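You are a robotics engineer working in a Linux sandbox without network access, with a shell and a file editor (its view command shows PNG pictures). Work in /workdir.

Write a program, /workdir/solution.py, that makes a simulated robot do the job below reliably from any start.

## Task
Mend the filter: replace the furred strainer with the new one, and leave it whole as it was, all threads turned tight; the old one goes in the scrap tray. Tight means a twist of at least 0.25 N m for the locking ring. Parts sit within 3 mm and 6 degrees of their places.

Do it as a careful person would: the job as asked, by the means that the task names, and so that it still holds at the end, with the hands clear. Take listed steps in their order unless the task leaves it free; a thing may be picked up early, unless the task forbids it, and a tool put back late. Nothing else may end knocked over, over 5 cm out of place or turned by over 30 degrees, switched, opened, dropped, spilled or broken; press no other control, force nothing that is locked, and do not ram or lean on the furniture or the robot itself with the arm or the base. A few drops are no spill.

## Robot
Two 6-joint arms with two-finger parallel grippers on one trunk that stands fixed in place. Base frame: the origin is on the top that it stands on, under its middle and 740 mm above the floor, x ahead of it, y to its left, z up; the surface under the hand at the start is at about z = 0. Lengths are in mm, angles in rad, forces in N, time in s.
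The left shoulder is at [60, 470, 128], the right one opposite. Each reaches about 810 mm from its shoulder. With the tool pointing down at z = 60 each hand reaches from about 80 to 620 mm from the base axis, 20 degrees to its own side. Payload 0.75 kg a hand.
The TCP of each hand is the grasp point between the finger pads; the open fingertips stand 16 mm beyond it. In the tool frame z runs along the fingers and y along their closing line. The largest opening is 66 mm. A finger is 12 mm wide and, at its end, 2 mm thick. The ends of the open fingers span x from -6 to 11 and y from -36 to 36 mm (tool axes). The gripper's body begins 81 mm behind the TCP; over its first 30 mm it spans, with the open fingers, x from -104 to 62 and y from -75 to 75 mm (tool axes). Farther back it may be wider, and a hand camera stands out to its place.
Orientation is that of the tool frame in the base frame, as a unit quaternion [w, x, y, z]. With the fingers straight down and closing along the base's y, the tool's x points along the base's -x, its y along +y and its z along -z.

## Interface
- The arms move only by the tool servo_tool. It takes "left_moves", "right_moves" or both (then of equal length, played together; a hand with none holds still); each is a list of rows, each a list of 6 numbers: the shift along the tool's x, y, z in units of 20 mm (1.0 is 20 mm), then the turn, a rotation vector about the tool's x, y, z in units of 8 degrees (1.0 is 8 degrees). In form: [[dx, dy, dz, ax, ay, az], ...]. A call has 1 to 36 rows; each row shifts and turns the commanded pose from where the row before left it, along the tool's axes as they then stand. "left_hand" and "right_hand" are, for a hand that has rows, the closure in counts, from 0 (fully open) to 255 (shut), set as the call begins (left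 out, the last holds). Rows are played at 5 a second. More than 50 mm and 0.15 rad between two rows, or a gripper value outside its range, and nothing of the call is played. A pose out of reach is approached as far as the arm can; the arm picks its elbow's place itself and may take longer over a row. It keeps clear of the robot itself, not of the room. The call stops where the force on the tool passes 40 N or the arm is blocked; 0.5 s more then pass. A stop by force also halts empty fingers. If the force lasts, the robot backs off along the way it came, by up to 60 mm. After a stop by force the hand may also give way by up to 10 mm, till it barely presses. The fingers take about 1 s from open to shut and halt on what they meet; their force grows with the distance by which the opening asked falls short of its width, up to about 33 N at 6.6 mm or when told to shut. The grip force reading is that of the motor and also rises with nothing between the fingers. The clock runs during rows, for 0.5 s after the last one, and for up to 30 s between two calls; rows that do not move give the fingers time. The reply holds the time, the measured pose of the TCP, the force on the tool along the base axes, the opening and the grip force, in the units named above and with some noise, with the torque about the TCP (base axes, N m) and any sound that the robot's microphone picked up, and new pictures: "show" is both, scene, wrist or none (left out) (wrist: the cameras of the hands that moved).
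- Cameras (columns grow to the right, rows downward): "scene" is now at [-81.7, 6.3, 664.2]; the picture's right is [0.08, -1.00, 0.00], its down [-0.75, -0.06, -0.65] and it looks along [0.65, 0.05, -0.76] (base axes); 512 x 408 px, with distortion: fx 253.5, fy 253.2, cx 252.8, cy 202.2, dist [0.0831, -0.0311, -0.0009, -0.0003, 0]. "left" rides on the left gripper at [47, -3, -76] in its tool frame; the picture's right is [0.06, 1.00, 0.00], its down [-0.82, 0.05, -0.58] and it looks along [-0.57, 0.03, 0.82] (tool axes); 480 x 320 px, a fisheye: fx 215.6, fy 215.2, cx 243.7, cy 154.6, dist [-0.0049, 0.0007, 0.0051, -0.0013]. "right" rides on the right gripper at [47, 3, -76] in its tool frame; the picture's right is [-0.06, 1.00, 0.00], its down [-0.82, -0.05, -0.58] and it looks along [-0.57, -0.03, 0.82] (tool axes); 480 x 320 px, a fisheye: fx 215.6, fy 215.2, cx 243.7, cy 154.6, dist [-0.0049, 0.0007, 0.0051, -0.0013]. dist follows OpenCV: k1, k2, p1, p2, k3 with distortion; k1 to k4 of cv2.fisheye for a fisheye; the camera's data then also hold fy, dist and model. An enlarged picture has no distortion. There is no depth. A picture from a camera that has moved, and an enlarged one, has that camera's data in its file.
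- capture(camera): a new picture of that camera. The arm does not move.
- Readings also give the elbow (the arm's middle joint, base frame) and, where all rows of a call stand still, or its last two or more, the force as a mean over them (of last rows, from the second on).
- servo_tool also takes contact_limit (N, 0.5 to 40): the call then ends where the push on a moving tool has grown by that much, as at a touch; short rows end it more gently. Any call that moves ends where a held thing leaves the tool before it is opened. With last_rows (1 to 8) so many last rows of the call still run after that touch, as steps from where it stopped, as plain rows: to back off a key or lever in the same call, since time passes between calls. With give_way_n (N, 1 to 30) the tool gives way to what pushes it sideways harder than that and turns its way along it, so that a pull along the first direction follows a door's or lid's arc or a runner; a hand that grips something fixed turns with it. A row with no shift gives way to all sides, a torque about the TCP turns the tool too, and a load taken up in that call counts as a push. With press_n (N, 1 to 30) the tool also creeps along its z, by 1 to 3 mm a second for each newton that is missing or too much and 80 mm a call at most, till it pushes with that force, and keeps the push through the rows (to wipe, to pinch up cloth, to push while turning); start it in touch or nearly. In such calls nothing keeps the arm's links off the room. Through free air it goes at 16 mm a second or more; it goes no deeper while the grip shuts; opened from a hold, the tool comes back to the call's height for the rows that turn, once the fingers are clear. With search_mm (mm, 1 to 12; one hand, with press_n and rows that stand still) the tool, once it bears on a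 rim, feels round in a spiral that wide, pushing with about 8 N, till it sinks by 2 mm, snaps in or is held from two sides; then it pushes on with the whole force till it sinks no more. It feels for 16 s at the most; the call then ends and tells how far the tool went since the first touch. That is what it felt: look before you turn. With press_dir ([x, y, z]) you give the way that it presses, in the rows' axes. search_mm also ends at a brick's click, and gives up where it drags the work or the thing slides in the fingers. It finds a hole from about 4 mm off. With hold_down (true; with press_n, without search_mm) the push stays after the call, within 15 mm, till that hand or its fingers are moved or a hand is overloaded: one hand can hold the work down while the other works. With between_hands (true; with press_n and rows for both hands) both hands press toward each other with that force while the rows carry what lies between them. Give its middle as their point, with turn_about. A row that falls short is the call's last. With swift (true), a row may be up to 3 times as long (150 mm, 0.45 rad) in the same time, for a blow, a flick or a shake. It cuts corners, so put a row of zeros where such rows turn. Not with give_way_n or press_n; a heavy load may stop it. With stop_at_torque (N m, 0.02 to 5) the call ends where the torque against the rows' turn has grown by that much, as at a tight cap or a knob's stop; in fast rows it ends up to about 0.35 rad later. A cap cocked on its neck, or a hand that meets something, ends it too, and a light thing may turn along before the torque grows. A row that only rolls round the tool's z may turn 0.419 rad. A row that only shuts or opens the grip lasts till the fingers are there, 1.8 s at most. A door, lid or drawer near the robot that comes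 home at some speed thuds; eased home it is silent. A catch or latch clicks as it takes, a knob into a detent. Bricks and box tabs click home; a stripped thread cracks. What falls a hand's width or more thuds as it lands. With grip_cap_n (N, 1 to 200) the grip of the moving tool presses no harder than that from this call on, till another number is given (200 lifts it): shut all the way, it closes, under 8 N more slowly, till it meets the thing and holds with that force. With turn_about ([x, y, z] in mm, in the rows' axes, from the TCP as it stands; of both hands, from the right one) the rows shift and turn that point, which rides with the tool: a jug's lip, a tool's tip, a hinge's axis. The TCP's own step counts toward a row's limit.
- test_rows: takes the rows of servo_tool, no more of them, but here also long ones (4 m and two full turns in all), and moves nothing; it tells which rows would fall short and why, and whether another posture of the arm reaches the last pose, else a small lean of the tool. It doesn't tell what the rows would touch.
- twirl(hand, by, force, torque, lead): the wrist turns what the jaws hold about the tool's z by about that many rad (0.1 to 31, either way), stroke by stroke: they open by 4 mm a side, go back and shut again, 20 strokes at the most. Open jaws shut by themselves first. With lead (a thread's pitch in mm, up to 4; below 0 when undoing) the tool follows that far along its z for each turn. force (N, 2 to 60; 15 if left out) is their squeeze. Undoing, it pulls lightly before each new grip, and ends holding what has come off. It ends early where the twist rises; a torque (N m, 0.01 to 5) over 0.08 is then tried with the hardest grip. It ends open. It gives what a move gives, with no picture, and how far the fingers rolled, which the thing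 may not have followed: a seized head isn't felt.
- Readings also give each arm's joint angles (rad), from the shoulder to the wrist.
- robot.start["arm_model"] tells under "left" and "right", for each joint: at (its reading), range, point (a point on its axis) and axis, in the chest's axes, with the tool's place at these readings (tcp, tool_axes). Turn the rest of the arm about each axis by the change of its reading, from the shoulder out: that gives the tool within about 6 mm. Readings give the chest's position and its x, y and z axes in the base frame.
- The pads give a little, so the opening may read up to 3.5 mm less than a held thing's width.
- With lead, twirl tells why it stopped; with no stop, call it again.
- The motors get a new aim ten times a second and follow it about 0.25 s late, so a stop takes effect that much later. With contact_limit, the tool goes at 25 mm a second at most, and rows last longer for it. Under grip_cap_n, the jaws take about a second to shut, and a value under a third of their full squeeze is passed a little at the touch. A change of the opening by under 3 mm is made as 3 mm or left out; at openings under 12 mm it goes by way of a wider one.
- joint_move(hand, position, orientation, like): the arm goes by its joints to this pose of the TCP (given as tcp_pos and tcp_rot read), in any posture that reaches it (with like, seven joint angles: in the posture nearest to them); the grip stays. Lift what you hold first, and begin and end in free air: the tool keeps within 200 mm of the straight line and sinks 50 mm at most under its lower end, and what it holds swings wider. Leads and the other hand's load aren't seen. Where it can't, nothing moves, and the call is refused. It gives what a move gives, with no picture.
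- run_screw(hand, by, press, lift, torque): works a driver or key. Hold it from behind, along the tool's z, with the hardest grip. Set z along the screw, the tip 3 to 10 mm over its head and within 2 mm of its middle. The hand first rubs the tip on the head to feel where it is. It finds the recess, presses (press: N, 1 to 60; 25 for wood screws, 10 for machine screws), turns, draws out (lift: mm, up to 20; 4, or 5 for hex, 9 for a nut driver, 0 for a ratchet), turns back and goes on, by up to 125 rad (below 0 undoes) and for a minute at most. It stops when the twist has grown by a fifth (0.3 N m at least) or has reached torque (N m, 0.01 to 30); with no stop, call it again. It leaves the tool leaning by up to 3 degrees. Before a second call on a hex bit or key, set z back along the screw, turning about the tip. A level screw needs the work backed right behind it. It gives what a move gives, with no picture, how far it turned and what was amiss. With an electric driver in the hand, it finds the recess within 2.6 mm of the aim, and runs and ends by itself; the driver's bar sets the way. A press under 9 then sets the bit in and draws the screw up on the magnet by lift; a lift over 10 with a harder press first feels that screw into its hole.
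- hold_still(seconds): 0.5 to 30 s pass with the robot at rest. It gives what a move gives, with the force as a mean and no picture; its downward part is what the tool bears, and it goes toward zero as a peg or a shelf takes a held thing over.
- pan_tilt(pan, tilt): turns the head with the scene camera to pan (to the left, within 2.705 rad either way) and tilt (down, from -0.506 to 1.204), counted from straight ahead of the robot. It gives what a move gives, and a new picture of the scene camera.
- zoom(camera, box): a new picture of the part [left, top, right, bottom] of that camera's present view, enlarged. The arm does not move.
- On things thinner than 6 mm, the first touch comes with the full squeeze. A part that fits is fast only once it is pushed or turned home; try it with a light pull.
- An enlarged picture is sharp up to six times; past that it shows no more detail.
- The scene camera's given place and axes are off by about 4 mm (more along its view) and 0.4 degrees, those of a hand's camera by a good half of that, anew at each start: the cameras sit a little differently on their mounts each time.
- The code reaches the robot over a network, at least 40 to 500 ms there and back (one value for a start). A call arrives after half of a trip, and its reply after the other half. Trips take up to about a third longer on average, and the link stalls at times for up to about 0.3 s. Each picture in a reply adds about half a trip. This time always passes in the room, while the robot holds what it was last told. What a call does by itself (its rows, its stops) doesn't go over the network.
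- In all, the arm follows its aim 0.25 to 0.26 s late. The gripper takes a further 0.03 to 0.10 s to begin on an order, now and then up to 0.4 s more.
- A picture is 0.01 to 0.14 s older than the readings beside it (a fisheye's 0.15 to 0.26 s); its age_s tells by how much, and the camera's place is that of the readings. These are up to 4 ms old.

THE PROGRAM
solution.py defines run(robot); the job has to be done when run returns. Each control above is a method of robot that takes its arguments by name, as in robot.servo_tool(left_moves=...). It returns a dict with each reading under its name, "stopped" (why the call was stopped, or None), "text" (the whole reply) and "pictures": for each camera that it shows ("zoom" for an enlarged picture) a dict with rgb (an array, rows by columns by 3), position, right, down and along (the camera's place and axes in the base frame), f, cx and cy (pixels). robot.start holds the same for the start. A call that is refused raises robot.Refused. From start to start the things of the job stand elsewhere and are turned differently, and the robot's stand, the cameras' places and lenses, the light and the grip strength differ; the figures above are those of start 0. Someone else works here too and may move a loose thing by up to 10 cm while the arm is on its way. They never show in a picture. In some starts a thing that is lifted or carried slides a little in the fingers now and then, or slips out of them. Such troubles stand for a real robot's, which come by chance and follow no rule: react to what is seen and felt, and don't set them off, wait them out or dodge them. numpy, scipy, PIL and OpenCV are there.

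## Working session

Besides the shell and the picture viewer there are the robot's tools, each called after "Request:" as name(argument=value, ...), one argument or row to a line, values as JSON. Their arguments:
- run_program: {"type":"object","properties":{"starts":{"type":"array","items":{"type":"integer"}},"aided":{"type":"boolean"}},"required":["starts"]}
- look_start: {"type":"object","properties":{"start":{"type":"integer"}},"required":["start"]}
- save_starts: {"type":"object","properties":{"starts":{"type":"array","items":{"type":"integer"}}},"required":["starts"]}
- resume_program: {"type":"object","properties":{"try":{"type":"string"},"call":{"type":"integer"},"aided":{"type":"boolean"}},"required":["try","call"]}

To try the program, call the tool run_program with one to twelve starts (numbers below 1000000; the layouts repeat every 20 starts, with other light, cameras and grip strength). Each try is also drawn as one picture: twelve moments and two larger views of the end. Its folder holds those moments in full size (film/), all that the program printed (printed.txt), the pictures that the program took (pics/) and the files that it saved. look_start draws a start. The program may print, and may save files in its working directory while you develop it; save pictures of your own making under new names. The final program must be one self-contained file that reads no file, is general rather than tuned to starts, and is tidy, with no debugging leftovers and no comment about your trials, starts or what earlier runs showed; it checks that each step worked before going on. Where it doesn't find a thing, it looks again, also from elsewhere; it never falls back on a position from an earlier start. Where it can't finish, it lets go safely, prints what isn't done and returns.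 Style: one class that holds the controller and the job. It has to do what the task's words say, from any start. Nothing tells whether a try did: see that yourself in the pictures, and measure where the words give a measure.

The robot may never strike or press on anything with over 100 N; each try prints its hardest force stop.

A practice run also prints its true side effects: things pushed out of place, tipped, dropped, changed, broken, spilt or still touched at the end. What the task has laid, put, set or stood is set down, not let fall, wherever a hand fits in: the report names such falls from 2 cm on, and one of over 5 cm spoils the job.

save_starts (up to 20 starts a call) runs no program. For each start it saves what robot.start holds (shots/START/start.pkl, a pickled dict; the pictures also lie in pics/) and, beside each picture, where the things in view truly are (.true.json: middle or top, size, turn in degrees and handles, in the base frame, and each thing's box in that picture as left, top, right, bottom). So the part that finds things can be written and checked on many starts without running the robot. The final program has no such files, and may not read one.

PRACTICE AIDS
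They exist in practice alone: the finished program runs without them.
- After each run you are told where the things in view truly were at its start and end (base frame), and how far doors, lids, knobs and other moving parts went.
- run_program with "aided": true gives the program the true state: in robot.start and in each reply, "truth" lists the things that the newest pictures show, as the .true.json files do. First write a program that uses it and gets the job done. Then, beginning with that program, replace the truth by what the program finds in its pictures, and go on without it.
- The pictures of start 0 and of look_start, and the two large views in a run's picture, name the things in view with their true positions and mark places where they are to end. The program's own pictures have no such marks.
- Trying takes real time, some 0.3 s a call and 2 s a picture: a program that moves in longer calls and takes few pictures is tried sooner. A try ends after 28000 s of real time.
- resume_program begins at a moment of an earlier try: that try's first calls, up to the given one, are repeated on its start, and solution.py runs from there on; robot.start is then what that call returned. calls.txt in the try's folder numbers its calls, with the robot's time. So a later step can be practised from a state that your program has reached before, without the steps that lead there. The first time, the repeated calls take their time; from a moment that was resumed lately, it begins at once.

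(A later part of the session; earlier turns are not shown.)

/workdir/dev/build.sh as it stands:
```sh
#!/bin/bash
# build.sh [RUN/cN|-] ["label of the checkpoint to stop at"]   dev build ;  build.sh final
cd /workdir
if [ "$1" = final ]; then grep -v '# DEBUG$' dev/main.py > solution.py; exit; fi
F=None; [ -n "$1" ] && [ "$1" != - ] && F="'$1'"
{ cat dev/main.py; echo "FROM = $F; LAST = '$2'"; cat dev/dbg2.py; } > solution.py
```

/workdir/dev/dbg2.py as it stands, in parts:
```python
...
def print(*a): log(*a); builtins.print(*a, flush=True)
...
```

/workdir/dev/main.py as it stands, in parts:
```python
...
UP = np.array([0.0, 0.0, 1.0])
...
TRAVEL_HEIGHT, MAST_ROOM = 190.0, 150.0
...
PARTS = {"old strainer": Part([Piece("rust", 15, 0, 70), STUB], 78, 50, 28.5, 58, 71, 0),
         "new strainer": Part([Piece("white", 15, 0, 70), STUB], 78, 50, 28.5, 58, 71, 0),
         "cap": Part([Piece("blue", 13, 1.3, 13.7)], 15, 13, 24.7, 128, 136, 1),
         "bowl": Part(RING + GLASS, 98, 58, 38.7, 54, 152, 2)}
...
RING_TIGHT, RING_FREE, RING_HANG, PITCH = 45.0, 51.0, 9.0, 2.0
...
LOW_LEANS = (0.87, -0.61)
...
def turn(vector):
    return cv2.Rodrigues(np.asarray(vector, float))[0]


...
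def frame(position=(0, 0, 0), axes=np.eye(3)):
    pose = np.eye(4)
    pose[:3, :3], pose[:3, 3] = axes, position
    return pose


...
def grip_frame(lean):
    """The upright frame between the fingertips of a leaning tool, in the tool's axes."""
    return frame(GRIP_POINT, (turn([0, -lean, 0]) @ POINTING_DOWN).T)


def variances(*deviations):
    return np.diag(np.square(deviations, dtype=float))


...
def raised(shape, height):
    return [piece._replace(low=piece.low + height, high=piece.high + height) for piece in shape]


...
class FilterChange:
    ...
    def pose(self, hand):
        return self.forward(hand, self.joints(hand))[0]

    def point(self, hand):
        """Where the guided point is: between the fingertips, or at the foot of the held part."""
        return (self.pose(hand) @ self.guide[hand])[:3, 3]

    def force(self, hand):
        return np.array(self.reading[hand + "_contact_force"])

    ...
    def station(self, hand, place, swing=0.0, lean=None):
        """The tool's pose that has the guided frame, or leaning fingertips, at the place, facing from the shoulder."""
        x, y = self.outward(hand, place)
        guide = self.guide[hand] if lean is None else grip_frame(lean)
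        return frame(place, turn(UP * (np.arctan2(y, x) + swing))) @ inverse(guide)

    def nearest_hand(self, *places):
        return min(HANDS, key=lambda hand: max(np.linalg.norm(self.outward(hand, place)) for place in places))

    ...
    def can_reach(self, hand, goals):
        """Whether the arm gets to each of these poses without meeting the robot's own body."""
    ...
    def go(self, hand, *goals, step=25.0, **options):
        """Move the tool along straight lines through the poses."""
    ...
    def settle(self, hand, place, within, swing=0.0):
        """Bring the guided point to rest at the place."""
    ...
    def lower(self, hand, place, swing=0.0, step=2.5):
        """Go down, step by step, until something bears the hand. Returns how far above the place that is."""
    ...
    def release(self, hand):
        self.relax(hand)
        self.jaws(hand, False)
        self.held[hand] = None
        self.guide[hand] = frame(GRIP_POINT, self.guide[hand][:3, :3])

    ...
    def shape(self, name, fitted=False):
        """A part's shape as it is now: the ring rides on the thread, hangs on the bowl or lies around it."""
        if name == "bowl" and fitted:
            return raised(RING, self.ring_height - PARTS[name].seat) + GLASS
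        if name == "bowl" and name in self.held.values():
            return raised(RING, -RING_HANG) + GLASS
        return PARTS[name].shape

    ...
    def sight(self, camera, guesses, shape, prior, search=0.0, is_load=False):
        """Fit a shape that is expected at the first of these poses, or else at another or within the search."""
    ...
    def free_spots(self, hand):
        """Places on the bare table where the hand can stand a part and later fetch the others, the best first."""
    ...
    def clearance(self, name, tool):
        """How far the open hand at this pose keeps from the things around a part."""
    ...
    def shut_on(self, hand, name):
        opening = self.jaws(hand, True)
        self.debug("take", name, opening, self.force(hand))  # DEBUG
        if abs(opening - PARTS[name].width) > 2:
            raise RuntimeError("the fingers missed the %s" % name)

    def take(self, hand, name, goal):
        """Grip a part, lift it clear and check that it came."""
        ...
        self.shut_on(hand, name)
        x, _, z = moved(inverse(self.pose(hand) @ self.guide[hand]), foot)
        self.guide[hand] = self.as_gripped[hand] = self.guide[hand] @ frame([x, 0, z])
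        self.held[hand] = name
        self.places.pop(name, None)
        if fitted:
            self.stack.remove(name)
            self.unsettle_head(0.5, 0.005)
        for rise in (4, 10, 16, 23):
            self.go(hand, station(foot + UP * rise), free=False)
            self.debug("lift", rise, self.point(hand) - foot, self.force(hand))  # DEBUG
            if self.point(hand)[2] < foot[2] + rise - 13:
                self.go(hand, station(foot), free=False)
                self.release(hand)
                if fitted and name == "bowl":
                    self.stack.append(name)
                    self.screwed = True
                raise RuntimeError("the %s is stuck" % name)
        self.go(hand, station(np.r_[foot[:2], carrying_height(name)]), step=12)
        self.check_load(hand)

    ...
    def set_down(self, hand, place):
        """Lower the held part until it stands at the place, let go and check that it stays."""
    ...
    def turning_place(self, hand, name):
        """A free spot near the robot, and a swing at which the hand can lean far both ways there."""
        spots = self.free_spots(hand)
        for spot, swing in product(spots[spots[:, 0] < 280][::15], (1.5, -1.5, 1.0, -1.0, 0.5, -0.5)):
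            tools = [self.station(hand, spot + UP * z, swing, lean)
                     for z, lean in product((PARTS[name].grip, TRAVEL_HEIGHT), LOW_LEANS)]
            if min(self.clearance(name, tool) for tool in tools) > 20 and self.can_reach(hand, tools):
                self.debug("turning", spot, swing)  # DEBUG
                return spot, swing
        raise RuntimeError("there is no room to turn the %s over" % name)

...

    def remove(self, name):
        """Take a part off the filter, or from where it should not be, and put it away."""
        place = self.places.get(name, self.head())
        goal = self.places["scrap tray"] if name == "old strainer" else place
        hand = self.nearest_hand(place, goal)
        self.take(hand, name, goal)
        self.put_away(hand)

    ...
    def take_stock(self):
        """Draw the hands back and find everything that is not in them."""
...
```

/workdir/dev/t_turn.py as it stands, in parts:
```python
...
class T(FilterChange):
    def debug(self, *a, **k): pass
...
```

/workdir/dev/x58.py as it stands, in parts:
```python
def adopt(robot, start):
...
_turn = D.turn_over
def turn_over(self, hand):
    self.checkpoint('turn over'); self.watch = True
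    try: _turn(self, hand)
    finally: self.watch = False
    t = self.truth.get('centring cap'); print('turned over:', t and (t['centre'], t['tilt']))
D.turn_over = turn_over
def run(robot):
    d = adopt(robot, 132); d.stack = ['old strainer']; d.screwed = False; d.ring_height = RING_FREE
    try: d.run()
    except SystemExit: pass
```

Request:
resume_program(
  try="061_start143",
  call=197,
  aided=true,
)

```text
start 143: the program ran to its end; ended at 289 s after 1 calls; force stops 0; side effects: wf old is still touched; picture: runs/063_start143/film.png
truly, at the start (base frame, mm): inlet filter head middle [401.0, 53.0, 36.0], turned -124.0 degrees; new strainer middle [271.0, 253.0, 43.0], turned -83.0 degrees; centring cap middle [401.0, 53.0, 136.0], turned -124.0 degrees; filter bowl middle [401.0, 53.0, 103.0], turned -124.0 degrees; locking ring middle [401.0, 53.0, 54.0], turned -124.0 degrees; furred strainer middle [401.0, 53.0, 97.0], turned -124.0 degrees; scrap top [333.0, -219.0, 4.0], turned -84.0 degrees; cartridge tray middle [324.0, 315.0, 7.0], turned -83.0 degrees; scrap tray middle [333.0, -219.0, 13.0], turned -84.0 degrees; filter leaflet middle [611.0, 28.0, 133.0], turned -90.0 degrees
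truly, at the end (base frame, mm): inlet filter head middle [393.0, 65.0, 36.0], turned -124.0 degrees; new strainer middle [271.0, 253.0, 43.0], turned -83.0 degrees; centring cap middle [165.0, 163.0, 8.0], turned -143.0 degrees; filter bowl middle [264.0, 12.0, 49.0], turned -121.0 degrees; locking ring middle [263.0, 13.0, 10.0], turned -74.0 degrees; furred strainer middle [394.0, 64.0, 97.0], turned -123.0 degrees; scrap top [333.0, -219.0, 4.0], turned -84.0 degrees; filter leaflet middle [611.0, 28.0, 133.0], turned -90.0 degrees; cartridge tray middle [324.0, 315.0, 7.0], turned -83.0 degrees; scrap tray middle [333.0, -219.0, 13.0], turned -84.0 degrees
[395.8, 57.9, 113.4] [-3.6, -4.8, -0.4] [0.0, 0.08, 0.01] 28.9 [0.997, 0.604, 0.0, 1.18, 0.031, 0.757, 0.059]
inlet filter head [393.0, 65.0, 36.0] 0
furred strainer [394.0, 64.0, 97.0] 1
```

Request:
resume_program(
  try="061_start143",
  call=200,
  aided=true,
)

```text
start 143: the program ran to its end; ended at 292 s after 1 calls; force stops 0; side effects: wf old is still touched; picture: runs/064_start143/film.png
truly, at the start (base frame, mm): inlet filter head middle [401.0, 53.0, 36.0], turned -124.0 degrees; new strainer middle [271.0, 253.0, 43.0], turned -83.0 degrees; centring cap middle [401.0, 53.0, 136.0], turned -124.0 degrees; filter bowl middle [401.0, 53.0, 103.0], turned -124.0 degrees; locking ring middle [401.0, 53.0, 54.0], turned -124.0 degrees; furred strainer middle [401.0, 53.0, 97.0], turned -124.0 degrees; scrap top [333.0, -219.0, 4.0], turned -84.0 degrees; cartridge tray middle [324.0, 315.0, 7.0], turned -83.0 degrees; scrap tray middle [333.0, -219.0, 13.0], turned -84.0 degrees; filter leaflet middle [611.0, 28.0, 133.0], turned -90.0 degrees
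truly, at the end (base frame, mm): inlet filter head middle [393.0, 65.0, 36.0], turned -124.0 degrees; new strainer middle [271.0, 253.0, 43.0], turned -83.0 degrees; centring cap middle [165.0, 163.0, 8.0], turned -143.0 degrees; filter bowl middle [264.0, 12.0, 49.0], turned -121.0 degrees; locking ring middle [263.0, 13.0, 10.0], turned -74.0 degrees; furred strainer middle [393.0, 63.0, 100.0], turned -122.0 degrees; scrap top [333.0, -219.0, 4.0], turned -84.0 degrees; filter leaflet middle [611.0, 28.0, 133.0], turned -90.0 degrees; cartridge tray middle [324.0, 315.0, 7.0], turned -83.0 degrees; scrap tray middle [333.0, -219.0, 13.0], turned -84.0 degrees
[395.1, 57.4, 115.7] [0.7, 2.3, -3.8] [0.12, -0.03, -0.02] 28.9 [0.998, 0.602, 0.0, 1.169, 0.031, 0.775, 0.061]
inlet filter head [393.0, 65.0, 36.0] 0
furred strainer [393.0, 63.0, 100.0] 1
```

```bash
cd /workdir; cat > solution.py <<'E'
import numpy as np
from scipy.spatial.transform import Rotation
def show(robot, r):
    z = robot.zoom(camera='right', box=[140, 60, 340, 260])
    print(r['right_tcp_pos'], r['right_contact_force'], r['right_opening'], [(t['centre'], t['tilt']) for t in z.get('truth', []) if t['name'] in ('furred strainer', 'inlet filter head')])
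def run(robot):
    r = robot.start; show(robot, r)
    for d in (7, 6, 6):
        w, x, y, z = r['right_tcp_rot']
        v = Rotation.from_quat([x, y, z, w]).inv().apply([0, 0, d]) / 20
        r = robot.servo_tool(right_moves=[list(v) + [0, 0, 0]]); show(robot, r)
E
sed -n 196,215p runs/061_start138/calls.txt | tr '\n' ';'
```

```text
196 316.0 s servo_tool;197 316.2 s zoom;198 317.8 s servo_tool;199 318.0 s zoom;200 319.0 s servo_tool;201 320.6 s servo_tool;202 321.4 s servo_tool;203 322.4 s servo_tool;204 323.3 s servo_tool;205 324.2 s servo_tool;206 325.1 s servo_tool;207 326.0 s servo_tool;208 327.5 s servo_tool;209 328.4 s servo_tool;210 329.3 s servo_tool;211 335.1 s servo_tool;212 336.0 s servo_tool;213 336.9 s servo_tool;214 337.8 s servo_tool;215 339.0 s pan_tilt;
```

Request:
resume_program(
  try="061_start143",
  call=200,
  aided=true,
)

```text
start 143: the program ran to its end; ended at 294 s after 7 calls; force stops 0; side effects: wf old is still touched; picture: runs/065_start143/film.png
truly, at the start (base frame, mm): inlet filter head middle [401.0, 53.0, 36.0], turned -124.0 degrees; new strainer middle [271.0, 253.0, 43.0], turned -83.0 degrees; centring cap middle [401.0, 53.0, 136.0], turned -124.0 degrees; filter bowl middle [401.0, 53.0, 103.0], turned -124.0 degrees; locking ring middle [401.0, 53.0, 54.0], turned -124.0 degrees; furred strainer middle [401.0, 53.0, 97.0], turned -124.0 degrees; scrap top [333.0, -219.0, 4.0], turned -84.0 degrees; cartridge tray middle [324.0, 315.0, 7.0], turned -83.0 degrees; scrap tray middle [333.0, -219.0, 13.0], turned -84.0 degrees; filter leaflet middle [611.0, 28.0, 133.0], turned -90.0 degrees
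truly, at the end (base frame, mm): inlet filter head middle [393.0, 65.0, 36.0], turned -124.0 degrees; new strainer middle [271.0, 253.0, 43.0], turned -83.0 degrees; centring cap middle [165.0, 163.0, 8.0], turned -143.0 degrees; filter bowl middle [264.0, 12.0, 49.0], turned -121.0 degrees; locking ring middle [263.0, 13.0, 10.0], turned -74.0 degrees; furred strainer middle [393.0, 62.0, 119.0], turned -122.0 degrees; scrap top [333.0, -219.0, 4.0], turned -84.0 degrees; filter leaflet middle [611.0, 28.0, 133.0], turned -90.0 degrees; cartridge tray middle [324.0, 315.0, 7.0], turned -83.0 degrees; scrap tray middle [333.0, -219.0, 13.0], turned -84.0 degrees
[395.1, 57.4, 115.7] [0.7, 2.3, -3.8] 28.9 [([393.0, 65.0, 36.0], 0), ([393.0, 63.0, 100.0], 1)]
[394.9, 56.7, 122.3] [-0.1, -0.5, -3.9] 28.9 [([393.0, 65.0, 36.0], 0), ([393.0, 63.0, 107.0], 1)]
[394.7, 56.8, 129.0] [0.1, 1.2, -3.4] 28.9 [([393.0, 65.0, 36.0], 0), ([393.0, 63.0, 113.0], 1)]
[394.9, 55.8, 134.7] [0.0, -0.2, -2.6] 28.9 [([393.0, 65.0, 36.0], 0), ([393.0, 62.0, 119.0], 1)]
```

```bash
cd /workdir; python3 - <<'E'
p='dev/main.py'; s=open(p).read()
old='''        for rise in (4, 10, 16, 23):
            self.go(hand, station(foot + UP * rise), free=False)
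            self.debug("lift", rise, self.point(hand) - foot, self.force(hand))  # DEBUG
            if self.point(hand)[2] < foot[2] + rise - 13:
'''
new='''        for rise in (4, 10, 16, 24):
            self.go(hand, station(foot + UP * rise), free=False)
            self.debug("lift", rise, self.point(hand) - foot, self.force(hand))  # DEBUG
            behind, pull = foot[2] + rise - self.point(hand)[2], -self.force(hand)[2]
            if behind > (13 if pull > 7 else 20):
'''
assert s.count(old)==1
open(p,'w').write(s.replace(old,new))
x=open('dev/x58.py').read()
x=x[:x.index('def run(robot):')]+'''def run(robot):
    d = adopt(robot, START); d.stack = ['old strainer']; d.screwed = False; d.ring_height = RING_FREE
    try:
        d.take_stock(); place = d.places['cap']; hand = d.nearest_hand(place)
        d.take(hand, 'cap', place); d.turn_over(hand)
        d.run()
    except SystemExit: pass
'''
open('dev/x66.py','w').write(x)
E
dev/build.sh - "install bowl" && { echo "START = 143"; cat dev/x66.py; } >> solution.py
```

```text
(no output)
```

Request:
resume_program(
  try="061_start143",
  call=210,
  aided=true,
)

```text
start 143: the program ran to its end; ended at 1031 s after 801 calls; force stops 0; side effects: none; picture: runs/066_start143/film.png
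truly, at the start (base frame, mm): inlet filter head middle [401.0, 53.0, 36.0], turned -124.0 degrees; new strainer middle [271.0, 253.0, 43.0], turned -83.0 degrees; centring cap middle [401.0, 53.0, 136.0], turned -124.0 degrees; filter bowl middle [401.0, 53.0, 103.0], turned -124.0 degrees; locking ring middle [401.0, 53.0, 54.0], turned -124.0 degrees; furred strainer middle [401.0, 53.0, 97.0], turned -124.0 degrees; scrap top [333.0, -219.0, 4.0], turned -84.0 degrees; cartridge tray middle [324.0, 315.0, 7.0], turned -83.0 degrees; scrap tray middle [333.0, -219.0, 13.0], turned -84.0 degrees; filter leaflet middle [611.0, 28.0, 133.0], turned -90.0 degrees
truly, at the end (base frame, mm): inlet filter head middle [393.0, 65.0, 36.0], turned -124.0 degrees; new strainer middle [393.0, 64.0, 97.0], turned -90.0 degrees; centring cap middle [130.0, 130.0, 13.0], turned -169.0 degrees; filter bowl middle [264.0, 12.0, 49.0], turned -121.0 degrees; locking ring middle [263.0, 13.0, 10.0], turned -74.0 degrees; furred strainer middle [333.0, -221.0, 43.0], turned -138.0 degrees; scrap top [333.0, -219.0, 4.0], turned -84.0 degrees; cartridge tray middle [324.0, 315.0, 7.0], turned -83.0 degrees; scrap tray middle [333.0, -219.0, 13.0], turned -84.0 degrees
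turned over: ([102.0, 121.0, 8.0], 180)
Trouble: the fingers missed the cap.
Trouble: the cap is not where it was.
Trouble: the cap is not where it was.
Trouble: the cap is not where it was.
[426] load cap moved [ -3.17   0.21   5.44  -0.15 -12.85   0.07] hold [-1.19 -0.19 16.44]
[429] load cap moved [ 3.16 -0.22 -5.48  0.16 12.78 -0.08] hold [ 0.82 -0.03 12.89]
Trouble: the cap is not where it was.
Trouble: the cap is not where it was.
Trouble: the cap is not where it was.
Trouble: the cap is not where it was.
Trouble: the cap is not where it was.
Trouble: the cap is not where it was.
Not done: fit the cap, fit the bowl, tighten the ring.
```

```bash
cd /workdir; L=runs/066_start143/log.txt; grep -n "CHECKPOINT\|Trouble\|turning\|approach\|turned over" $L | cut -c1-170 | head -50
```

```text
1:CHECKPOINT c0 call 0 clock 306.3 real 17 ===== stock
24:[26] approach cap [166.74 168.39   2.  ] 0.35 0.35 0.0 43.97 
40:CHECKPOINT c1 call 40 clock 336.5 real 54 ===== turn over
42:[43] turning [ 95. 130.   0.] 1.5 
106:turned over: ([102.0, 121.0, 8.0], 180)
107:CHECKPOINT c2 call 82 clock 384.7 real 98 ===== stock
123:CHECKPOINT c3 call 102 clock 398.2 real 119 ===== remove old strainer
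131:[109] approach old strainer [396.73  68.93  58.  ] 0.65 0.65 0.0 41.87 
172:CHECKPOINT c4 call 147 clock 440.3 real 161 ===== install new strainer
173:[149] approach new strainer [276.35 260.32   2.  ] 0.35 0.35 0.0 117.43 
215:CHECKPOINT c5 call 188 clock 477.2 real 198 ===== install cap
216:[189] approach cap [102.97 126.6    2.  ] 0.35 0.35 0.0 71.44 
291:CHECKPOINT c6 call 258 clock 532.5 real 267 ===== turn over
293:[259] turning [155. 205.   0.] 1.5 
358:Trouble: the fingers missed the cap.
359:CHECKPOINT c7 call 297 clock 577.3 real 309 ===== stock
375:CHECKPOINT c8 call 316 clock 590.5 real 328 ===== install cap
376:[317] approach cap [166.24 203.18   2.  ] 0.35 0.35 0.0 107.48 
378:Trouble: the cap is not where it was.
379:CHECKPOINT c9 call 319 clock 598.0 real 331 ===== stock
395:CHECKPOINT c10 call 338 clock 607.3 real 347 ===== install cap
396:[339] approach cap [166.98 203.63   2.  ] 0.35 0.35 -0.6 87.93 
398:Trouble: the cap is not where it was.
399:CHECKPOINT c11 call 341 clock 615.9 real 351 ===== stock
415:CHECKPOINT c12 call 360 clock 626.6 real 367 ===== install cap
416:[361] approach cap [166.34 203.21   2.  ] 0.35 0.35 0.6 96.09 
418:Trouble: the cap is not where it was.
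419:CHECKPOINT c13 call 363 clock 635.0 real 370 ===== stock
435:CHECKPOINT c14 call 382 clock 645.1 real 386 ===== install cap
436:[383] approach cap [167.09 203.71   2.  ] 0.35 0.35 -1.2 91.57 
506:CHECKPOINT c15 call 442 clock 701.4 real 453 ===== turn over
508:[443] turning [125. 125.   0.] -1.5 
541:Trouble: the cap is not where it was.
542:CHECKPOINT c16 call 462 clock 724.6 real 478 ===== stock
561:CHECKPOINT c17 call 488 clock 748.4 real 504 ===== install cap
562:[489] approach cap [121.72 122.1    2.  ] 0.35 0.35 -0.6 78.44 
564:Trouble: the cap is not where it was.
565:CHECKPOINT c18 call 491 clock 755.0 real 509 ===== stock
593:CHECKPOINT c19 call 535 clock 795.7 real 556 ===== install cap
594:[537] approach cap [125.74 130.48   2.  ] 0.35 0.35 0.0 56.98 
664:CHECKPOINT c20 call 601 clock 847.2 real 628 ===== turn over
666:[602] turning [155. 205.   0.] 1.5 
701:Trouble: the cap is not where it was.
702:CHECKPOINT c21 call 622 clock 870.1 real 656 ===== stock
721:CHECKPOINT c22 call 647 clock 891.9 real 680 ===== install cap
722:[648] approach cap [148.38 206.63   2.  ] 0.35 0.35 1.2 101.32 
724:Trouble: the cap is not where it was.
725:CHECKPOINT c23 call 650 clock 898.0 real 684 ===== stock
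744:CHECKPOINT c24 call 675 clock 918.6 real 707 ===== install cap
745:[676] approach cap [148.21 206.67   2.  ] 0.35 0.35 0.0 112.96 
```

```bash
cd /workdir; L=runs/066_start143/log.txt; sed -n 58,105p $L | grep -v "^\[.*lower" | cut -c1-190; echo ......; sed -n 308,358p $L | grep -v "^\[.*lower" | cut -c1-190
```

```text
      [52] cap ([89.0, 123.0, 14.0], 0) point [ 95.26 130.13   7.54] F [-0.9 -0.3  1.1] 24.6
      [53] cap ([89.0, 123.0, 13.0], 1) point [ 95.08 129.94   6.16] F [ 0.4 -0.9  1.1] 24.6
      [54] cap ([89.0, 123.0, 11.0], 0) point [ 94.96 130.14   3.72] F [-0.2 -0.6  2. ] 24.6
      [55] cap ([89.0, 123.0, 8.0], 1) point [ 94.94 130.1    0.8 ] F [-0.1  0.3  4. ] 24.6
      [56] cap ([90.0, 120.0, 8.0], 0) point [ 96.25 127.6    0.81] F [-0.3  4.1  3.4] 24.6
      [57] cap ([90.0, 119.0, 8.0], 0) point [ 95.92 126.25   0.68] F [-1.1  0.3 11.7] 24.6
      [58] cap ([90.0, 119.0, 8.0], 0) point [ 95.81 126.2    0.68] F [-0.8  0.   2.6] 24.6
      [59] cap ([90.0, 119.0, 8.0], 0) point [ 95.54 127.35   0.17] F [0.8 1.3 1.8] 65.9
      [60] cap ([90.0, 119.0, 8.0], 0) point [ 95.8  129.82  33.24] F [ 0.5  0.5 -2.7] 65.9
[61] sight left blue [-0.2   0.77  1.51 -0.02 -0.04 -0.  ] [0.13 0.43 0.59 0.56 0.54 0.06] 1.0 n 1 dbg/061_18.jpg
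      part cap [ 95.72 127.02   2.19] tilt [-0.04  0.02] err [5.71 8.02 1.69] true tilt 0
      [62] cap ([90.0, 119.0, 8.0], 0) point [ 93.95 134.54  31.47] F [-1.1 -0.2  0.8] 65.9
[63] sight left blue [ 3.08  0.33 -5.44  0.09 -0.02  0.  ] [0.67 0.12 0.41 0.53 0.55 0.06] 1.0 n 1 dbg/063_19.jpg
      part cap [ 98.8  127.35  -3.26] tilt [-0.02 -0.09] err [ 8.8   8.33 -3.76] true tilt 0
      [64] cap ([90.0, 119.0, 8.0], 0) point [ 98.85 126.38  16.1 ] F [0.8 2.5 1.3] 65.9
      [65] cap ([90.0, 119.0, 8.0], 0) point [ 99.12 126.58  11.08] F [-0.2  4.5  6.8] 65.9
[65] settle 1 [-0.33  0.76 -1.33] 
      [66] cap ([90.0, 119.0, 8.0], 0) point [ 98.8 126.7  11. ] F [0.8 3.6 5.2] 24.8
[66] take cap 24.8 [0.8 3.6 5.2] 
      [67] cap ([97.0, 120.0, 19.0], 85) point [101.28 125.57  22.73] F [-2.3  2.1  1.2] 24.8
      [68] cap ([94.0, 122.0, 17.0], 86) point [ 98.29 127.01  21.  ] F [-0.3 -0.9  1.9] 24.8
      [69] cap ([94.0, 123.0, 14.0], 86) point [ 98.48 127.99  17.58] F [-0.3  0.7  1.7] 24.8
      [70] cap ([95.0, 123.0, 13.0], 88) point [ 98.93 128.24  16.7 ] F [ 3.3  0.8 11.6] 24.8
      [71] cap ([95.0, 122.0, 13.0], 89) point [ 98.94 128.01  16.6 ] F [-0.4  0.8  3.4] 24.8
      [72] cap ([94.0, 136.0, 13.0], 90) point [100.25 126.48  15.71] F [ 0.6 -0.7 -0.1] 65.9
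      [73] cap ([94.0, 136.0, 13.0], 90) point [ 99.77 126.92  16.75] F [-0.9 -0.2 -2.9] 65.9
      [74] cap ([94.0, 136.0, 13.0], 90) point [ 94.83 132.66  13.12] F [1.4 2.6 0.7] 65.9
      [75] cap ([94.0, 136.0, 13.0], 90) point [ 93.61 127.8   11.27] F [0.4 6.6 5.9] 65.9
[75] settle 1 [-0.3  -0.68 -1.53] 
      [76] cap ([95.0, 117.0, 13.0], 89) point [ 92.87 124.47  11.11] F [0.9 2.8 4.3] 24.0
[76] take cap 24.0 [0.9 2.8 4.3] 
      [77] cap ([105.0, 119.0, 10.0], 171) point [103.05 124.19  24.12] F [-1.6  3.   0.7] 24.0
      [78] cap ([101.0, 121.0, 9.0], 172) point [ 99.6  125.47  23.43] F [-0.5 -0.8  1.9] 24.0
      [79] cap ([101.0, 121.0, 9.0], 173) point [ 99.39 125.87  23.03] F [ 0.9  1.1 10.2] 24.0
      [80] cap ([101.0, 121.0, 9.0], 173) point [ 99.3  125.77  22.94] F [0.5 1.7 1.7] 24.0
      [81] cap ([102.0, 121.0, 8.0], 180) point [ 99.45 125.06  22.63] F [ 0.8 -1.7 -0.4] 65.9
      [82] cap ([102.0, 121.0, 8.0], 180) point [ 99.04 128.82  14.44] F [ 0.8 -0.4  2.1] 65.9
......
      [268] cap ([150.0, 199.0, 25.0], 180) point [155.36 204.55  14.3 ] F [-0.5 -0.5  1.5] 24.3
      [269] cap ([150.0, 198.0, 22.0], 180) point [155.34 203.9   11.43] F [ 0.6 -0.5  1.5] 24.3
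      [270] cap ([150.0, 199.0, 18.0], 180) point [155.3  204.85   8.  ] F [-0.7 -0.9  1.1] 24.3
      [271] cap ([149.0, 199.0, 17.0], 180) point [155.15 204.1    6.52] F [-1.6 -1.   2.5] 24.3
      [272] cap ([149.0, 200.0, 14.0], 180) point [154.81 205.17   3.56] F [-0.6 -0.5  1.7] 24.3
      [273] cap ([151.0, 200.0, 11.0], 180) point [156.21 206.15   1.33] F [0.6 0.1 1.6] 24.3
      [274] cap ([149.0, 199.0, 9.0], 180) point [154.65 204.8   -1.55] F [-0.5 -1.4  1.9] 24.3
      [275] cap ([149.0, 199.0, 8.0], 180) point [155.43 204.69  -2.49] F [-0.2  0.3  7.4] 24.3
      [276] cap ([150.0, 199.0, 8.0], 180) point [156.12 204.76  -2.3 ] F [ 0.1 -0.7  0.1] 24.3
      [277] cap ([150.0, 199.0, 8.0], 180) point [155.71 204.82  -2.29] F [-1.2 -0.6 -1.9] 65.9
      [278] cap ([150.0, 199.0, 8.0], 180) point [154.36 205.76  33.83] F [-0.2  0.1 -2.7] 65.9
[279] sight left blue [ 0.33  0.05 -0.09  0.02 -0.05 -0.  ] [0.2  0.4  0.61 0.56 0.54 0.06] 1.0 n 1 dbg/279_71.jpg
      part cap [155.75 204.74  -2.59] tilt [-0.05 -0.02] err [ 5.75  5.74 -3.09] true tilt 180
      [280] cap ([150.0, 199.0, 8.0], 180) point [156.57 209.75  28.33] F [-0.4 -0.4  0.9] 65.9
[281] sight left blue [ 2.17  3.88 -4.58  0.21 -0.01 -0.  ] [0.66 0.25 0.42 0.54 0.53 0.06] 1.0 n 1 dbg/281_72.jpg
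      part cap [157.93 208.62  -7.17] tilt [-0.01 -0.21] err [ 7.93  9.6  -7.67] true tilt 180
      [282] cap ([150.0, 199.0, 8.0], 180) point [156.59 207.44  14.92] F [-0.9 -0.4  1.8] 65.9
      [283] cap ([150.0, 199.0, 8.0], 180) point [157.3  205.59   6.17] F [0.1 2.9 0.6] 65.9
      [284] cap ([150.0, 199.0, 8.0], 180) point [158.1  207.82   6.01] F [-1.7 -3.6 -1.5] 65.9
[284] settle 2 [-0.17  0.8  -0.18] 
      [285] cap ([150.0, 201.0, 8.0], 180) point [158.18 209.86   6.04] F [-0.2  0.7  0.1] 24.6
[285] take cap 24.6 [-0.2  0.7  0.1] 
      [286] cap ([153.0, 202.0, 23.0], 96) point [158.49 205.34  21.23] F [-2.1  1.7  0.5] 24.6
      [287] cap ([152.0, 205.0, 22.0], 95) point [157.76 208.25  19.79] F [ 0.  -1.7  2. ] 24.6
      [288] cap ([152.0, 206.0, 18.0], 95) point [157.83 209.02  16.7 ] F [-1.6  2.1  0.8] 24.6
      [289] cap ([152.0, 205.0, 16.0], 95) point [157.73 208.87  14.1 ] F [-0.6  2.6  1.1] 24.6
      [290] cap ([153.0, 204.0, 14.0], 95) point [158.31 207.46  12.54] F [ 0.6 -0.3  1.8] 24.6
      [291] cap ([152.0, 204.0, 13.0], 95) point [158.   207.46  11.61] F [-0.4  0.6  9.9] 24.6
      [292] cap ([152.0, 204.0, 13.0], 95) point [158.01 207.34  11.62] F [-2.1  1.1  1. ] 24.6
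      [293] cap ([155.0, 204.0, 13.0], 90) point [158.13 207.05  11.62] F [-1.   0.5  1.2] 65.9
      [294] cap ([155.0, 204.0, 13.0], 90) point [158.08 208.98  11.99] F [-0.3  1.3 -3.1] 65.9
      [295] cap ([155.0, 204.0, 13.0], 90) point [156.28 211.48  10.82] F [0.6 3.2 0.9] 65.9
      [296] cap ([155.0, 204.0, 13.0], 90) point [152.58 206.53   6.84] F [0.2 1.3 1.4] 65.9
[296] settle 1 [ 0.07  0.54 -1.01] 
      [297] cap ([163.0, 194.0, 13.0], 88) point [152.1  205.69   6.34] F [-0.7  2.   1.5] 0.0
[297] take cap 0.0 [-0.7  2.   1.5] 
Trouble: the fingers missed the cap.
```

```bash
cd /workdir; python3 - <<'E'
p='dev/main.py'; s=open(p).read()
a=s.index('    def turn_over(self, hand):'); b=s.index('    def remove(self, name):')
new='''    def turn_over(self, hand):
        """Stand a low part on the table and turn it upside down, by two quarter turns with a new grip in between."""
        name = self.held[hand]
        part, (forth, back) = PARTS[name], LOW_LEANS
        spot, swing = self.turning_place(hand, name)
        station = partial(self.station, hand, swing=swing)
        self.set_down(hand, spot)
        self.go(hand, self.station(hand, spot + UP * TRAVEL_HEIGHT), station(spot + UP * TRAVEL_HEIGHT, lean=forth))
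        grip = self.places[name] + UP * part.grip
        for tilt, middle in ((0, part.top / 2), (np.pi / 2, part.shape[0].size)):
            self.guide[hand] = grip_frame(forth)
            self.go(hand, station(grip + UP * 22))
            guess = station(grip) @ self.guide[hand] @ frame(UP * (middle - part.grip), turn([0, tilt, 0]))
            fit = self.sight(hand, [guess], raised(part.shape, -part.top / 2), variances(9, 9, 9, 0.1, 0.02, 0.02), 20)
            if fit.share < 0.55:
                raise RuntimeError("the %s is not where it was" % name)
            grip = fit.pose[:3, 3] + UP * (part.grip - middle)
            self.go(hand, station(grip + UP * 8))
            self.settle(hand, grip, 1.0, swing)
            self.shut_on(hand, name)
            self.go(hand, station(grip + UP * 20), station(grip + UP * 20, lean=back))
            self.guide[hand] = grip_frame(back)
            self.lower(hand, grip, swing)
            self.release(hand)
            self.go(hand, station(grip + UP * 22))

'''
open(p,'w').write(s[:a]+new+s[b:])
x=open('dev/x58.py').read()
x=x[:x.index('def run(robot):')]+'''def run(robot):
    d = adopt(robot, START); d.stack = ['old strainer']; d.screwed = False; d.ring_height = RING_FREE
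    for k in range(4):
        try:
            d.take_stock(); place = d.places['cap']; hand = d.nearest_hand(place) if k < 2 else ('left' if d.nearest_hand(place) == 'right' else 'right') if OTHER else d.nearest_hand(place)
            d.take(hand, 'cap', place); print(hand); d.turn_over(hand)
        except d.troubles as t: print('Trouble', t)
    d.take_stock()
'''
open('dev/x67.py','w').write(x)
E
dev/build.sh - "" && { echo "START = 143; OTHER = False"; cat dev/x67.py; } >> solution.py
```

```text
(no output)
```

Request:
resume_program(
  try="061_start143",
  call=210,
  aided=true,
)

```text
start 143: the program crashed; ended at 522 s after 260 calls; force stops 0; side effects: none; picture: runs/067_start143/film.png
truly, at the start (base frame, mm): inlet filter head middle [401.0, 53.0, 36.0], turned -124.0 degrees; new strainer middle [271.0, 253.0, 43.0], turned -83.0 degrees; centring cap middle [401.0, 53.0, 136.0], turned -124.0 degrees; filter bowl middle [401.0, 53.0, 103.0], turned -124.0 degrees; locking ring middle [401.0, 53.0, 54.0], turned -124.0 degrees; furred strainer middle [401.0, 53.0, 97.0], turned -124.0 degrees; scrap top [333.0, -219.0, 4.0], turned -84.0 degrees; cartridge tray middle [324.0, 315.0, 7.0], turned -83.0 degrees; scrap tray middle [333.0, -219.0, 13.0], turned -84.0 degrees; filter leaflet middle [611.0, 28.0, 133.0], turned -90.0 degrees
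truly, at the end (base frame, mm): inlet filter head middle [393.0, 65.0, 36.0], turned -124.0 degrees; new strainer middle [271.0, 253.0, 43.0], turned -83.0 degrees; centring cap middle [87.0, 114.0, 13.0], turned -81.0 degrees; filter bowl middle [264.0, 12.0, 49.0], turned -121.0 degrees; locking ring middle [263.0, 13.0, 10.0], turned -74.0 degrees; furred strainer middle [393.0, 65.0, 97.0], turned -122.0 degrees; scrap top [333.0, -219.0, 4.0], turned -84.0 degrees; cartridge tray middle [324.0, 315.0, 7.0], turned -83.0 degrees; scrap tray middle [333.0, -219.0, 13.0], turned -84.0 degrees
left
Trouble the left arm fell short
Trouble the cap is not to be seen
Trouble the cap is not to be seen
Trouble the cap is not to be seen
Traceback (most recent call last):
  File "solution.py", line 1370, in run
    d.take_stock()
    ~~~~~~~~~~~~^^
  File "solution.py", line 1322, in take_stock
    self.checkpoint('stock'); super().take_stock(); log('STOCK', self.stack, self.places, self.held)
                              ~~~~~~~~~~~~~~~~~~^^
  File "solution.py", line 1195, in take_stock
    self.places[name] = np.r_[self.locate(name, self.shape(name))[:2, 3], 2]
                              ~~~~~~~~~~~^^^^^^^^^^^^^^^^^^^^^^^^
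  File "solution.py", line 805, in locate
    raise RuntimeError("the %s is not to be seen" % name)
RuntimeError: the cap is not to be seen
```

```bash
cd /workdir; L=runs/067_start143/log.txt; n=$(grep -n "turn over" $L | head -1 | cut -d: -f1); sed -n "$((n+20)),$((n+70))p" $L | grep -v "^\[.*lower" | cut -c1-200; grep -n "TEXT" $L | head -5 | cut -c1-250
```

```text
      [55] cap ([88.0, 115.0, 14.0], 0) point [ 90.23 117.12   7.03] F [0.2 2.8 0.2] 24.6
      [56] cap ([87.0, 116.0, 11.0], 0) point [ 90.3  118.34   4.32] F [-0.3 -1.1  2.5] 24.6
      [57] cap ([88.0, 117.0, 8.0], 1) point [ 90.52 119.89   1.48] F [ 0.3 -0.1  0.8] 24.6
      [58] cap ([88.0, 116.0, 8.0], 0) point [ 90.98 118.33   0.81] F [0.5 2.6 7.7] 24.6
      [59] cap ([88.0, 115.0, 8.0], 0) point [ 91.13 117.32   0.94] F [0.8 0.2 1. ] 24.6
      [60] cap ([88.0, 115.0, 8.0], 0) point [ 91.   117.8   -0.05] F [-0.5  1.8  0.6] 65.9
      [61] cap ([88.0, 115.0, 8.0], 0) point [ 91.09 120.59  32.62] F [ 0.2  0.4 -1.9] 65.9
[62] sight left blue [ 0.03 -0.39  1.61 -0.03 -0.02 -0.  ] [0.13 0.44 0.58 0.56 0.54 0.06] 1.0 n 1 dbg/062_18.jpg
      part cap [ 91.01 117.94   2.42] tilt [-0.02  0.03] err [3.01 2.95 1.92] true tilt 0
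      [63] cap ([88.0, 115.0, 8.0], 0) point [ 87.62 116.41 194.12] F [-2.7  3.1 -0.2] 65.9
      [64] cap ([88.0, 115.0, 8.0], 0) point [ 91.54 118.32  35.2 ] F [ 0.2 -0.7  1.4] 65.9
[65] sight left blue [ 1.49  0.17 -4.33 -0.77 -0.08  0.  ] [0.65 0.1  0.43 1.36 0.98 1.14] 1.0 n 1 dbg/065_19.jpg
      [66] cap ([88.0, 115.0, 8.0], 0) point [ 90.87 117.33  19.59] F [0.3 0.4 0.8] 65.9
      [67] cap ([88.0, 115.0, 8.0], 0) point [ 90.53 115.02  12.33] F [-1.7  2.3  1.4] 65.9
      [68] cap ([88.0, 115.0, 8.0], 0) point [ 89.91 115.78  11.82] F [ 0.7 -3.5 -1.7] 65.9
      [69] cap ([88.0, 115.0, 8.0], 0) point [ 90.13 116.03  11.8 ] F [ 1.2 -3.6 -1.4] 65.9
      [70] cap ([88.0, 115.0, 8.0], 0) point [ 90.35 116.84  11.79] F [ 1.5 -4.  -1.1] 65.9
      [71] cap ([88.0, 115.0, 8.0], 0) point [ 90.44 117.13  11.68] F [2.8 0.1 6.8] 65.9
[71] settle 5 [-0.88  0.4  -0.6 ] 
      [72] cap ([88.0, 118.0, 8.0], 0) point [ 88.64 120.05  11.35] F [2.4 1.  8.5] 24.6
[72] take cap 24.6 [2.4 1.  8.5] 
      [73] cap ([88.0, 122.0, 25.0], 87) point [ 90.78 124.24  27.17] F [1.  3.2 1.3] 24.6
      [74] cap ([89.0, 115.0, 23.0], 86) point [ 91.26 116.95  24.94] F [0.9 2.5 0.8] 24.6
      [75] cap ([87.0, 114.0, 19.0], 86) point [ 89.86 116.58  21.42] F [ 0.2 -1.5  1.2] 24.6
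      [76] cap ([87.0, 115.0, 17.0], 86) point [ 90.01 117.6   19.71] F [ 0.3 -0.9  1.1] 24.6
      [77] cap ([87.0, 115.0, 16.0], 86) point [ 90.6  117.82  18.15] F [ 0.2 -1.   1.5] 24.6
      [78] cap ([87.0, 116.0, 14.0], 86) point [ 90.11 118.8   15.74] F [ 0.3 -2.   2.6] 24.6
      [79] cap ([87.0, 115.0, 13.0], 86) point [ 90.07 117.56  15.18] F [-0.1  1.4  4.8] 24.6
Trouble the left arm fell short
CHECKPOINT c2 call 79 clock 373.5 real 74 ===== stock
[89] sight scene blue [ -2.26   2.74  -2.13   0.18  -0.29 -13.39] [0.46 0.8  1.21 0.27 0.24 0.19] 0.91 n 1 dbg/089_20.jpg
      part filter [396.63  68.89  -2.13] tilt [ 0.02 -0.34] err [ 3.64  3.68 -2.63] true tilt 0
[90] sight scene rust [ 0.4  -0.    0.74 -0.21 -0.19  0.  ] [0.63 0.69 1.26 0.49 0.46 0.06] 1.0 n 1 dbg/090_21.jpg
      part old strainer [396.88  68.87  56.62] tilt [-0.26 -0.38] err [ 3.71  3.61 -1.38] true tilt 0
[91] sight scene blue [0. 0. 0. 0. 0. 0.] [1.   1.   4.   1.71 1.71 0.06] 0.0 n 0 dbg/091_22.jpg
      part cap [396.68  68.13 125.87] tilt [ 0.02 -0.34] err [309.68 -45.92 120.37] true tilt 90
[93] sight scene red [-8.36  2.05 -6.64  0.3  -0.11  4.  ] [0.32 0.56 0.84 0.2  0.23 0.13] 0.99 n 1 dbg/093_23.jpg
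      part scrap tray [ 338.2  -218.42   -6.64] tilt [ 0.3  -0.09] err [ 5.26  0.57 -7.14] true tilt 0
[95] sight scene white [-3.58 -1.62  0.06  0.19  0.18 -0.  ] [ 1.36  0.95  2.38  0.26  0.31 11.39] 1.0 n 1 dbg/095_24.jpg
      part new strainer [276.42 260.38   0.06] tilt [ 0.18 -0.2 ] err [ 5.54  7.25 -3.94] true tilt 0
[97] sight scene blue [ 0.07 -1.12  0.46  0.01 -0.    0.04] [ 1.05  0.71  3.61  0.4   0.4  11.4 ] 0.55 n 1 dbg/097_25.jpg
[98] sight scene blue [-6.56 -3.64 -0.5  -0.   -0.   -0.  ] [ 3.41  0.86  3.89  0.4   0.4  11.4 ] 0.11 n 1 dbg/098_26.jpg
```

```bash
cd /workdir; python3 - <<'E'
p='dev/main.py'; s=open(p).read()
old='''            tools = [self.station(hand, spot + UP * z, swing, lean)
                     for z, lean in product((PARTS[name].grip, TRAVEL_HEIGHT), LOW_LEANS)]
            if min(self.clearance(name, tool) for tool in tools) > 20 and self.can_reach(hand, tools):
'''
new='''            tools = [self.station(hand, spot + shift, swing, lean) for lean, shift in product(LOW_LEANS, around)]
            if min(self.clearance(name, tool) for tool in tools) > 10 and self.can_reach(hand, tools):
'''
assert s.count(old)==1
s=s.replace(old,new)
old='''        spots = self.free_spots(hand)
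        for spot, swing in product('''
new='''        spots = self.free_spots(hand)
        around = [UP * TRAVEL_HEIGHT, *product((-16, 16), (-16, 16), [0])]
        for spot, swing in product('''
assert s.count(old)==1
s=s.replace(old,new)
open(p,'w').write(s)
E
sed -i 's/^    d.take_stock()$/    try: d.take_stock()\n    except d.troubles as t: print("Trouble", t)/' dev/x67.py
dev/build.sh - "" && { echo "START = 143; OTHER = False"; cat dev/x67.py; } >> solution.py; tail -12 solution.py
```

```text
    finally: self.watch = False
    t = self.truth.get('centring cap'); print('turned over:', t and (t['centre'], t['tilt']))
D.turn_over = turn_over
def run(robot):
    d = adopt(robot, START); d.stack = ['old strainer']; d.screwed = False; d.ring_height = RING_FREE
    for k in range(4):
        try:
            d.take_stock(); place = d.places['cap']; hand = d.nearest_hand(place) if k < 2 else ('left' if d.nearest_hand(place) == 'right' else 'right') if OTHER else d.nearest_hand(place)
            d.take(hand, 'cap', place); print(hand); d.turn_over(hand)
        except d.troubles as t: print('Trouble', t)
    try: d.take_stock()
    except d.troubles as t: print("Trouble", t)
```

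Request:
resume_program(
  try="061_start143",
  call=210,
  aided=true,
)

```text
start 143: the program ran to its end; ended at 671 s after 391 calls; force stops 0; side effects: none; picture: runs/068_start143/film.png
truly, at the start (base frame, mm): inlet filter head middle [401.0, 53.0, 36.0], turned -124.0 degrees; new strainer middle [271.0, 253.0, 43.0], turned -83.0 degrees; centring cap middle [401.0, 53.0, 136.0], turned -124.0 degrees; filter bowl middle [401.0, 53.0, 103.0], turned -124.0 degrees; locking ring middle [401.0, 53.0, 54.0], turned -124.0 degrees; furred strainer middle [401.0, 53.0, 97.0], turned -124.0 degrees; scrap top [333.0, -219.0, 4.0], turned -84.0 degrees; cartridge tray middle [324.0, 315.0, 7.0], turned -83.0 degrees; scrap tray middle [333.0, -219.0, 13.0], turned -84.0 degrees; filter leaflet middle [611.0, 28.0, 133.0], turned -90.0 degrees
truly, at the end (base frame, mm): inlet filter head middle [393.0, 65.0, 36.0], turned -124.0 degrees; new strainer middle [271.0, 252.0, 43.0], turned -83.0 degrees; centring cap middle [147.0, 206.0, 8.0], turned -169.0 degrees; filter bowl middle [264.0, 12.0, 49.0], turned -121.0 degrees; locking ring middle [263.0, 13.0, 10.0], turned -74.0 degrees; furred strainer middle [393.0, 65.0, 97.0], turned -122.0 degrees; scrap top [333.0, -219.0, 4.0], turned -84.0 degrees; cartridge tray middle [324.0, 315.0, 7.0], turned -83.0 degrees; scrap tray middle [333.0, -219.0, 13.0], turned -84.0 degrees
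rvo_tool ['hardest press of base, trunk or arm so far: 41 N']
[343] TEXT servo_tool ['hardest press of base, trunk or arm so far: 41 N']
[344] TEXT servo_tool ['hardest press of base, trunk or arm so far: 41 N']
[345] TEXT servo_tool ['hardest press of base, trunk or arm so far: 41 N']
[346] TEXT servo_tool ['hardest press of base, trunk or arm so far: 41 N']
[348] TEXT servo_tool ['hardest press of base, trunk or arm so far: 41 N']
[349] TEXT servo_tool ['hardest press of base, trunk or arm so far: 41 N']
[350] TEXT servo_tool ['hardest press of base, trunk or arm so far: 41 N']
[351] TEXT servo_tool ['hardest press of base, trunk or arm so far: 41 N']
[352] TEXT servo_tool ['hardest press of base, trunk or arm so far: 41 N']
[353] TEXT servo_tool ['hardest press of base, trunk or arm so far: 41 N']
[354] TEXT servo_tool ['hardest press of base, trunk or arm so far: 41 N']
[355] TEXT servo_tool ['hardest press of base, trunk or arm so far: 41 N']
[356] TEXT servo_tool ['hardest press of base, trunk or arm so far: 41 N']
[357] TEXT servo_tool ['hardest press of base, trunk or arm so far: 41 N']
[358] TEXT servo_tool ['hardest press of base, trunk or arm so far: 41 N']
[359] TEXT servo_tool ['hardest press of base, trunk or arm so far: 41 N']
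[360] TEXT servo_tool ['hardest press of base, trunk or arm so far: 41 N']
[361] TEXT servo_tool ['hardest press of base, trunk or arm so far: 41 N']
[362] TEXT servo_tool ['hardest press of base, trunk or arm so far: 41 N']
[363] TEXT servo_tool ['hardest press of base, trunk or arm so far: 41 N']
[364] TEXT servo_tool ['hardest press of base, trunk or arm so far: 41 N']
[365] TEXT servo_tool ['hardest press of base, trunk or arm so far: 41 N']
[366] TEXT servo_tool ['hardest press of base, trunk or arm so far: 41 N']
[367] TEXT servo_tool ['hardest press of base, trunk or arm so far: 41 N']
[368] TEXT servo_tool ['hardest press of base, trunk or arm so far: 41 N']
turned over: ([147.0, 206.0, 8.0], 180)
[369] TEXT servo_tool ['hardest press of base, trunk or arm so far: 41 N']
[370] TEXT servo_tool ['hardest press of base, trunk or arm so far: 41 N']
[371] TEXT servo_tool ['hardest press of base, trunk or arm so far: 41 N']
[372] TEXT servo_tool ['hardest press of base, trunk or arm so far: 41 N']
[373] TEXT servo_tool ['hardest press of base, trunk or arm so far: 41 N']
[374] TEXT servo_tool ['hardest press of base, trunk or arm so far: 41 N']
[375] TEXT pan_tilt ['hardest press of base, trunk or arm so far: 41 N']
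```

```bash
cd /workdir; grep -l "hardest press" runs/*/log.txt runs/*/printed.txt 2>/dev/null; ls runs/*/log.txt | wc -l; L=runs/068_start143/log.txt; grep -n "turned over\|turning\|Trouble" $L | cut -c1-150; n=$(grep -n "hardest press" $L | head -1 | cut -d: -f1); sed -n "$((n-14)),$((n+8))p" $L | cut -c1-180; grep -o "hardest press.*" $L | uniq -c
```

```text
runs/068_start143/log.txt
runs/068_start143/printed.txt
101
43:[46] turning [ 90. 120.   0.] 1.0 
140:turned over: ([95.0, 106.0, 8.0], 180)
176:[142] turning [140. 200.   0.] -1.5 
222:Trouble stopped in row 1 (left hand): the arm was blocked (hand on something outside); the commanded pose is now the measured one
277:[211] turning [ 95. 125.   0.] 1.0 
427:turned over: ([104.0, 119.0, 8.0], 0)
480:[306] turning [140. 205.   0.] 0.5 
633:turned over: ([147.0, 206.0, 8.0], 180)
      [159] cap ([140.0, 194.0, 8.0], 180) point [139.92 196.06  40.56] F [-0.8  0.2 -2.5] 65.9
[160] sight left blue [ 0.43  0.3   1.21 -0.   -0.01 -0.  ] [0.18 0.39 0.6  0.56 0.54 0.06] 1.0 n 1 dbg/160_36.jpg
      part cap [141.07 197.62   3.75] tilt [-0.01  0.  ] err [1.07 3.62 3.25] true tilt 180
      [161] cap ([140.0, 194.0, 8.0], 180) point [137.62 197.37 194.27] F [-1.7  1.4 -0.9] 65.9
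      [162] cap ([140.0, 194.0, 8.0], 180) point [145.03 198.93  39.25] F [ 0.6 -0.6  1.5] 65.9
[163] sight left blue [ 2.95 -0.61 -4.66 -1.28 -0.26  0.  ] [0.67 0.1  0.41 1.29 0.89 1.14] 1.0 n 1 dbg/163_37.jpg
      [164] cap ([140.0, 194.0, 8.0], 180) point [139.32 197.25  18.06] F [ 0.8 -0.1  1.2] 65.9
[165] TEXT servo_tool ['the left wrist leant on something, up to 15 N']
      [165] cap ([140.0, 194.0, 8.0], 180) point [143.   191.85  17.  ] F [-1.1  1.7  5.1] 65.9
[166] TEXT servo_tool ['the left wrist leant on something, up to 22 N']
      [166] cap ([140.0, 194.0, 8.0], 180) point [142.56 191.74  17.32] F [-0.1 -0.3  6.8] 65.9
[167] TEXT servo_tool ['the left wrist leant on something, up to 30 N']
      [167] cap ([140.0, 194.0, 8.0], 180) point [141.3  192.77  17.9 ] F [ 0.9 -1.1  8.2] 65.9
[168] STOPPED servo_tool stopped in row 1 (left hand): the arm was blocked (hand on something outside); the commanded pose is now the measured one
[168] TEXT servo_tool ['the left wrist leant on something, up to 41 N', 'hardest press of base, trunk or arm so far: 41 N', 'stopped in row 1 (left hand): the arm was block
      [168] cap ([140.0, 194.0, 8.0], 180) point [140.76 193.57  18.38] F [-0.1  0.2 -0.2] 65.9
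Trouble stopped in row 1 (left hand): the arm was blocked (hand on something outside); the commanded pose is now the measured one
CHECKPOINT c4 call 168 clock 460.0 real 157 ===== stock
[169] TEXT servo_tool ['the left wrist leant on something, up to 16 N', 'hardest press of base, trunk or arm so far: 41 N']
[170] TEXT servo_tool ['the left wrist leant on something, up to 16 N', 'hardest press of base, trunk or arm so far: 41 N']
[171] TEXT servo_tool ['the left wrist leant on something, up to 15 N', 'hardest press of base, trunk or arm so far: 41 N']
[172] TEXT servo_tool ['hardest press of base, trunk or arm so far: 41 N']
[173] TEXT servo_tool ['hardest press of base, trunk or arm so far: 41 N']
      1 hardest press of base, trunk or arm so far: 41 N', 'stopped in row 1 (left hand): the arm was block
    154 hardest press of base, trunk or arm so far: 41 N']
```

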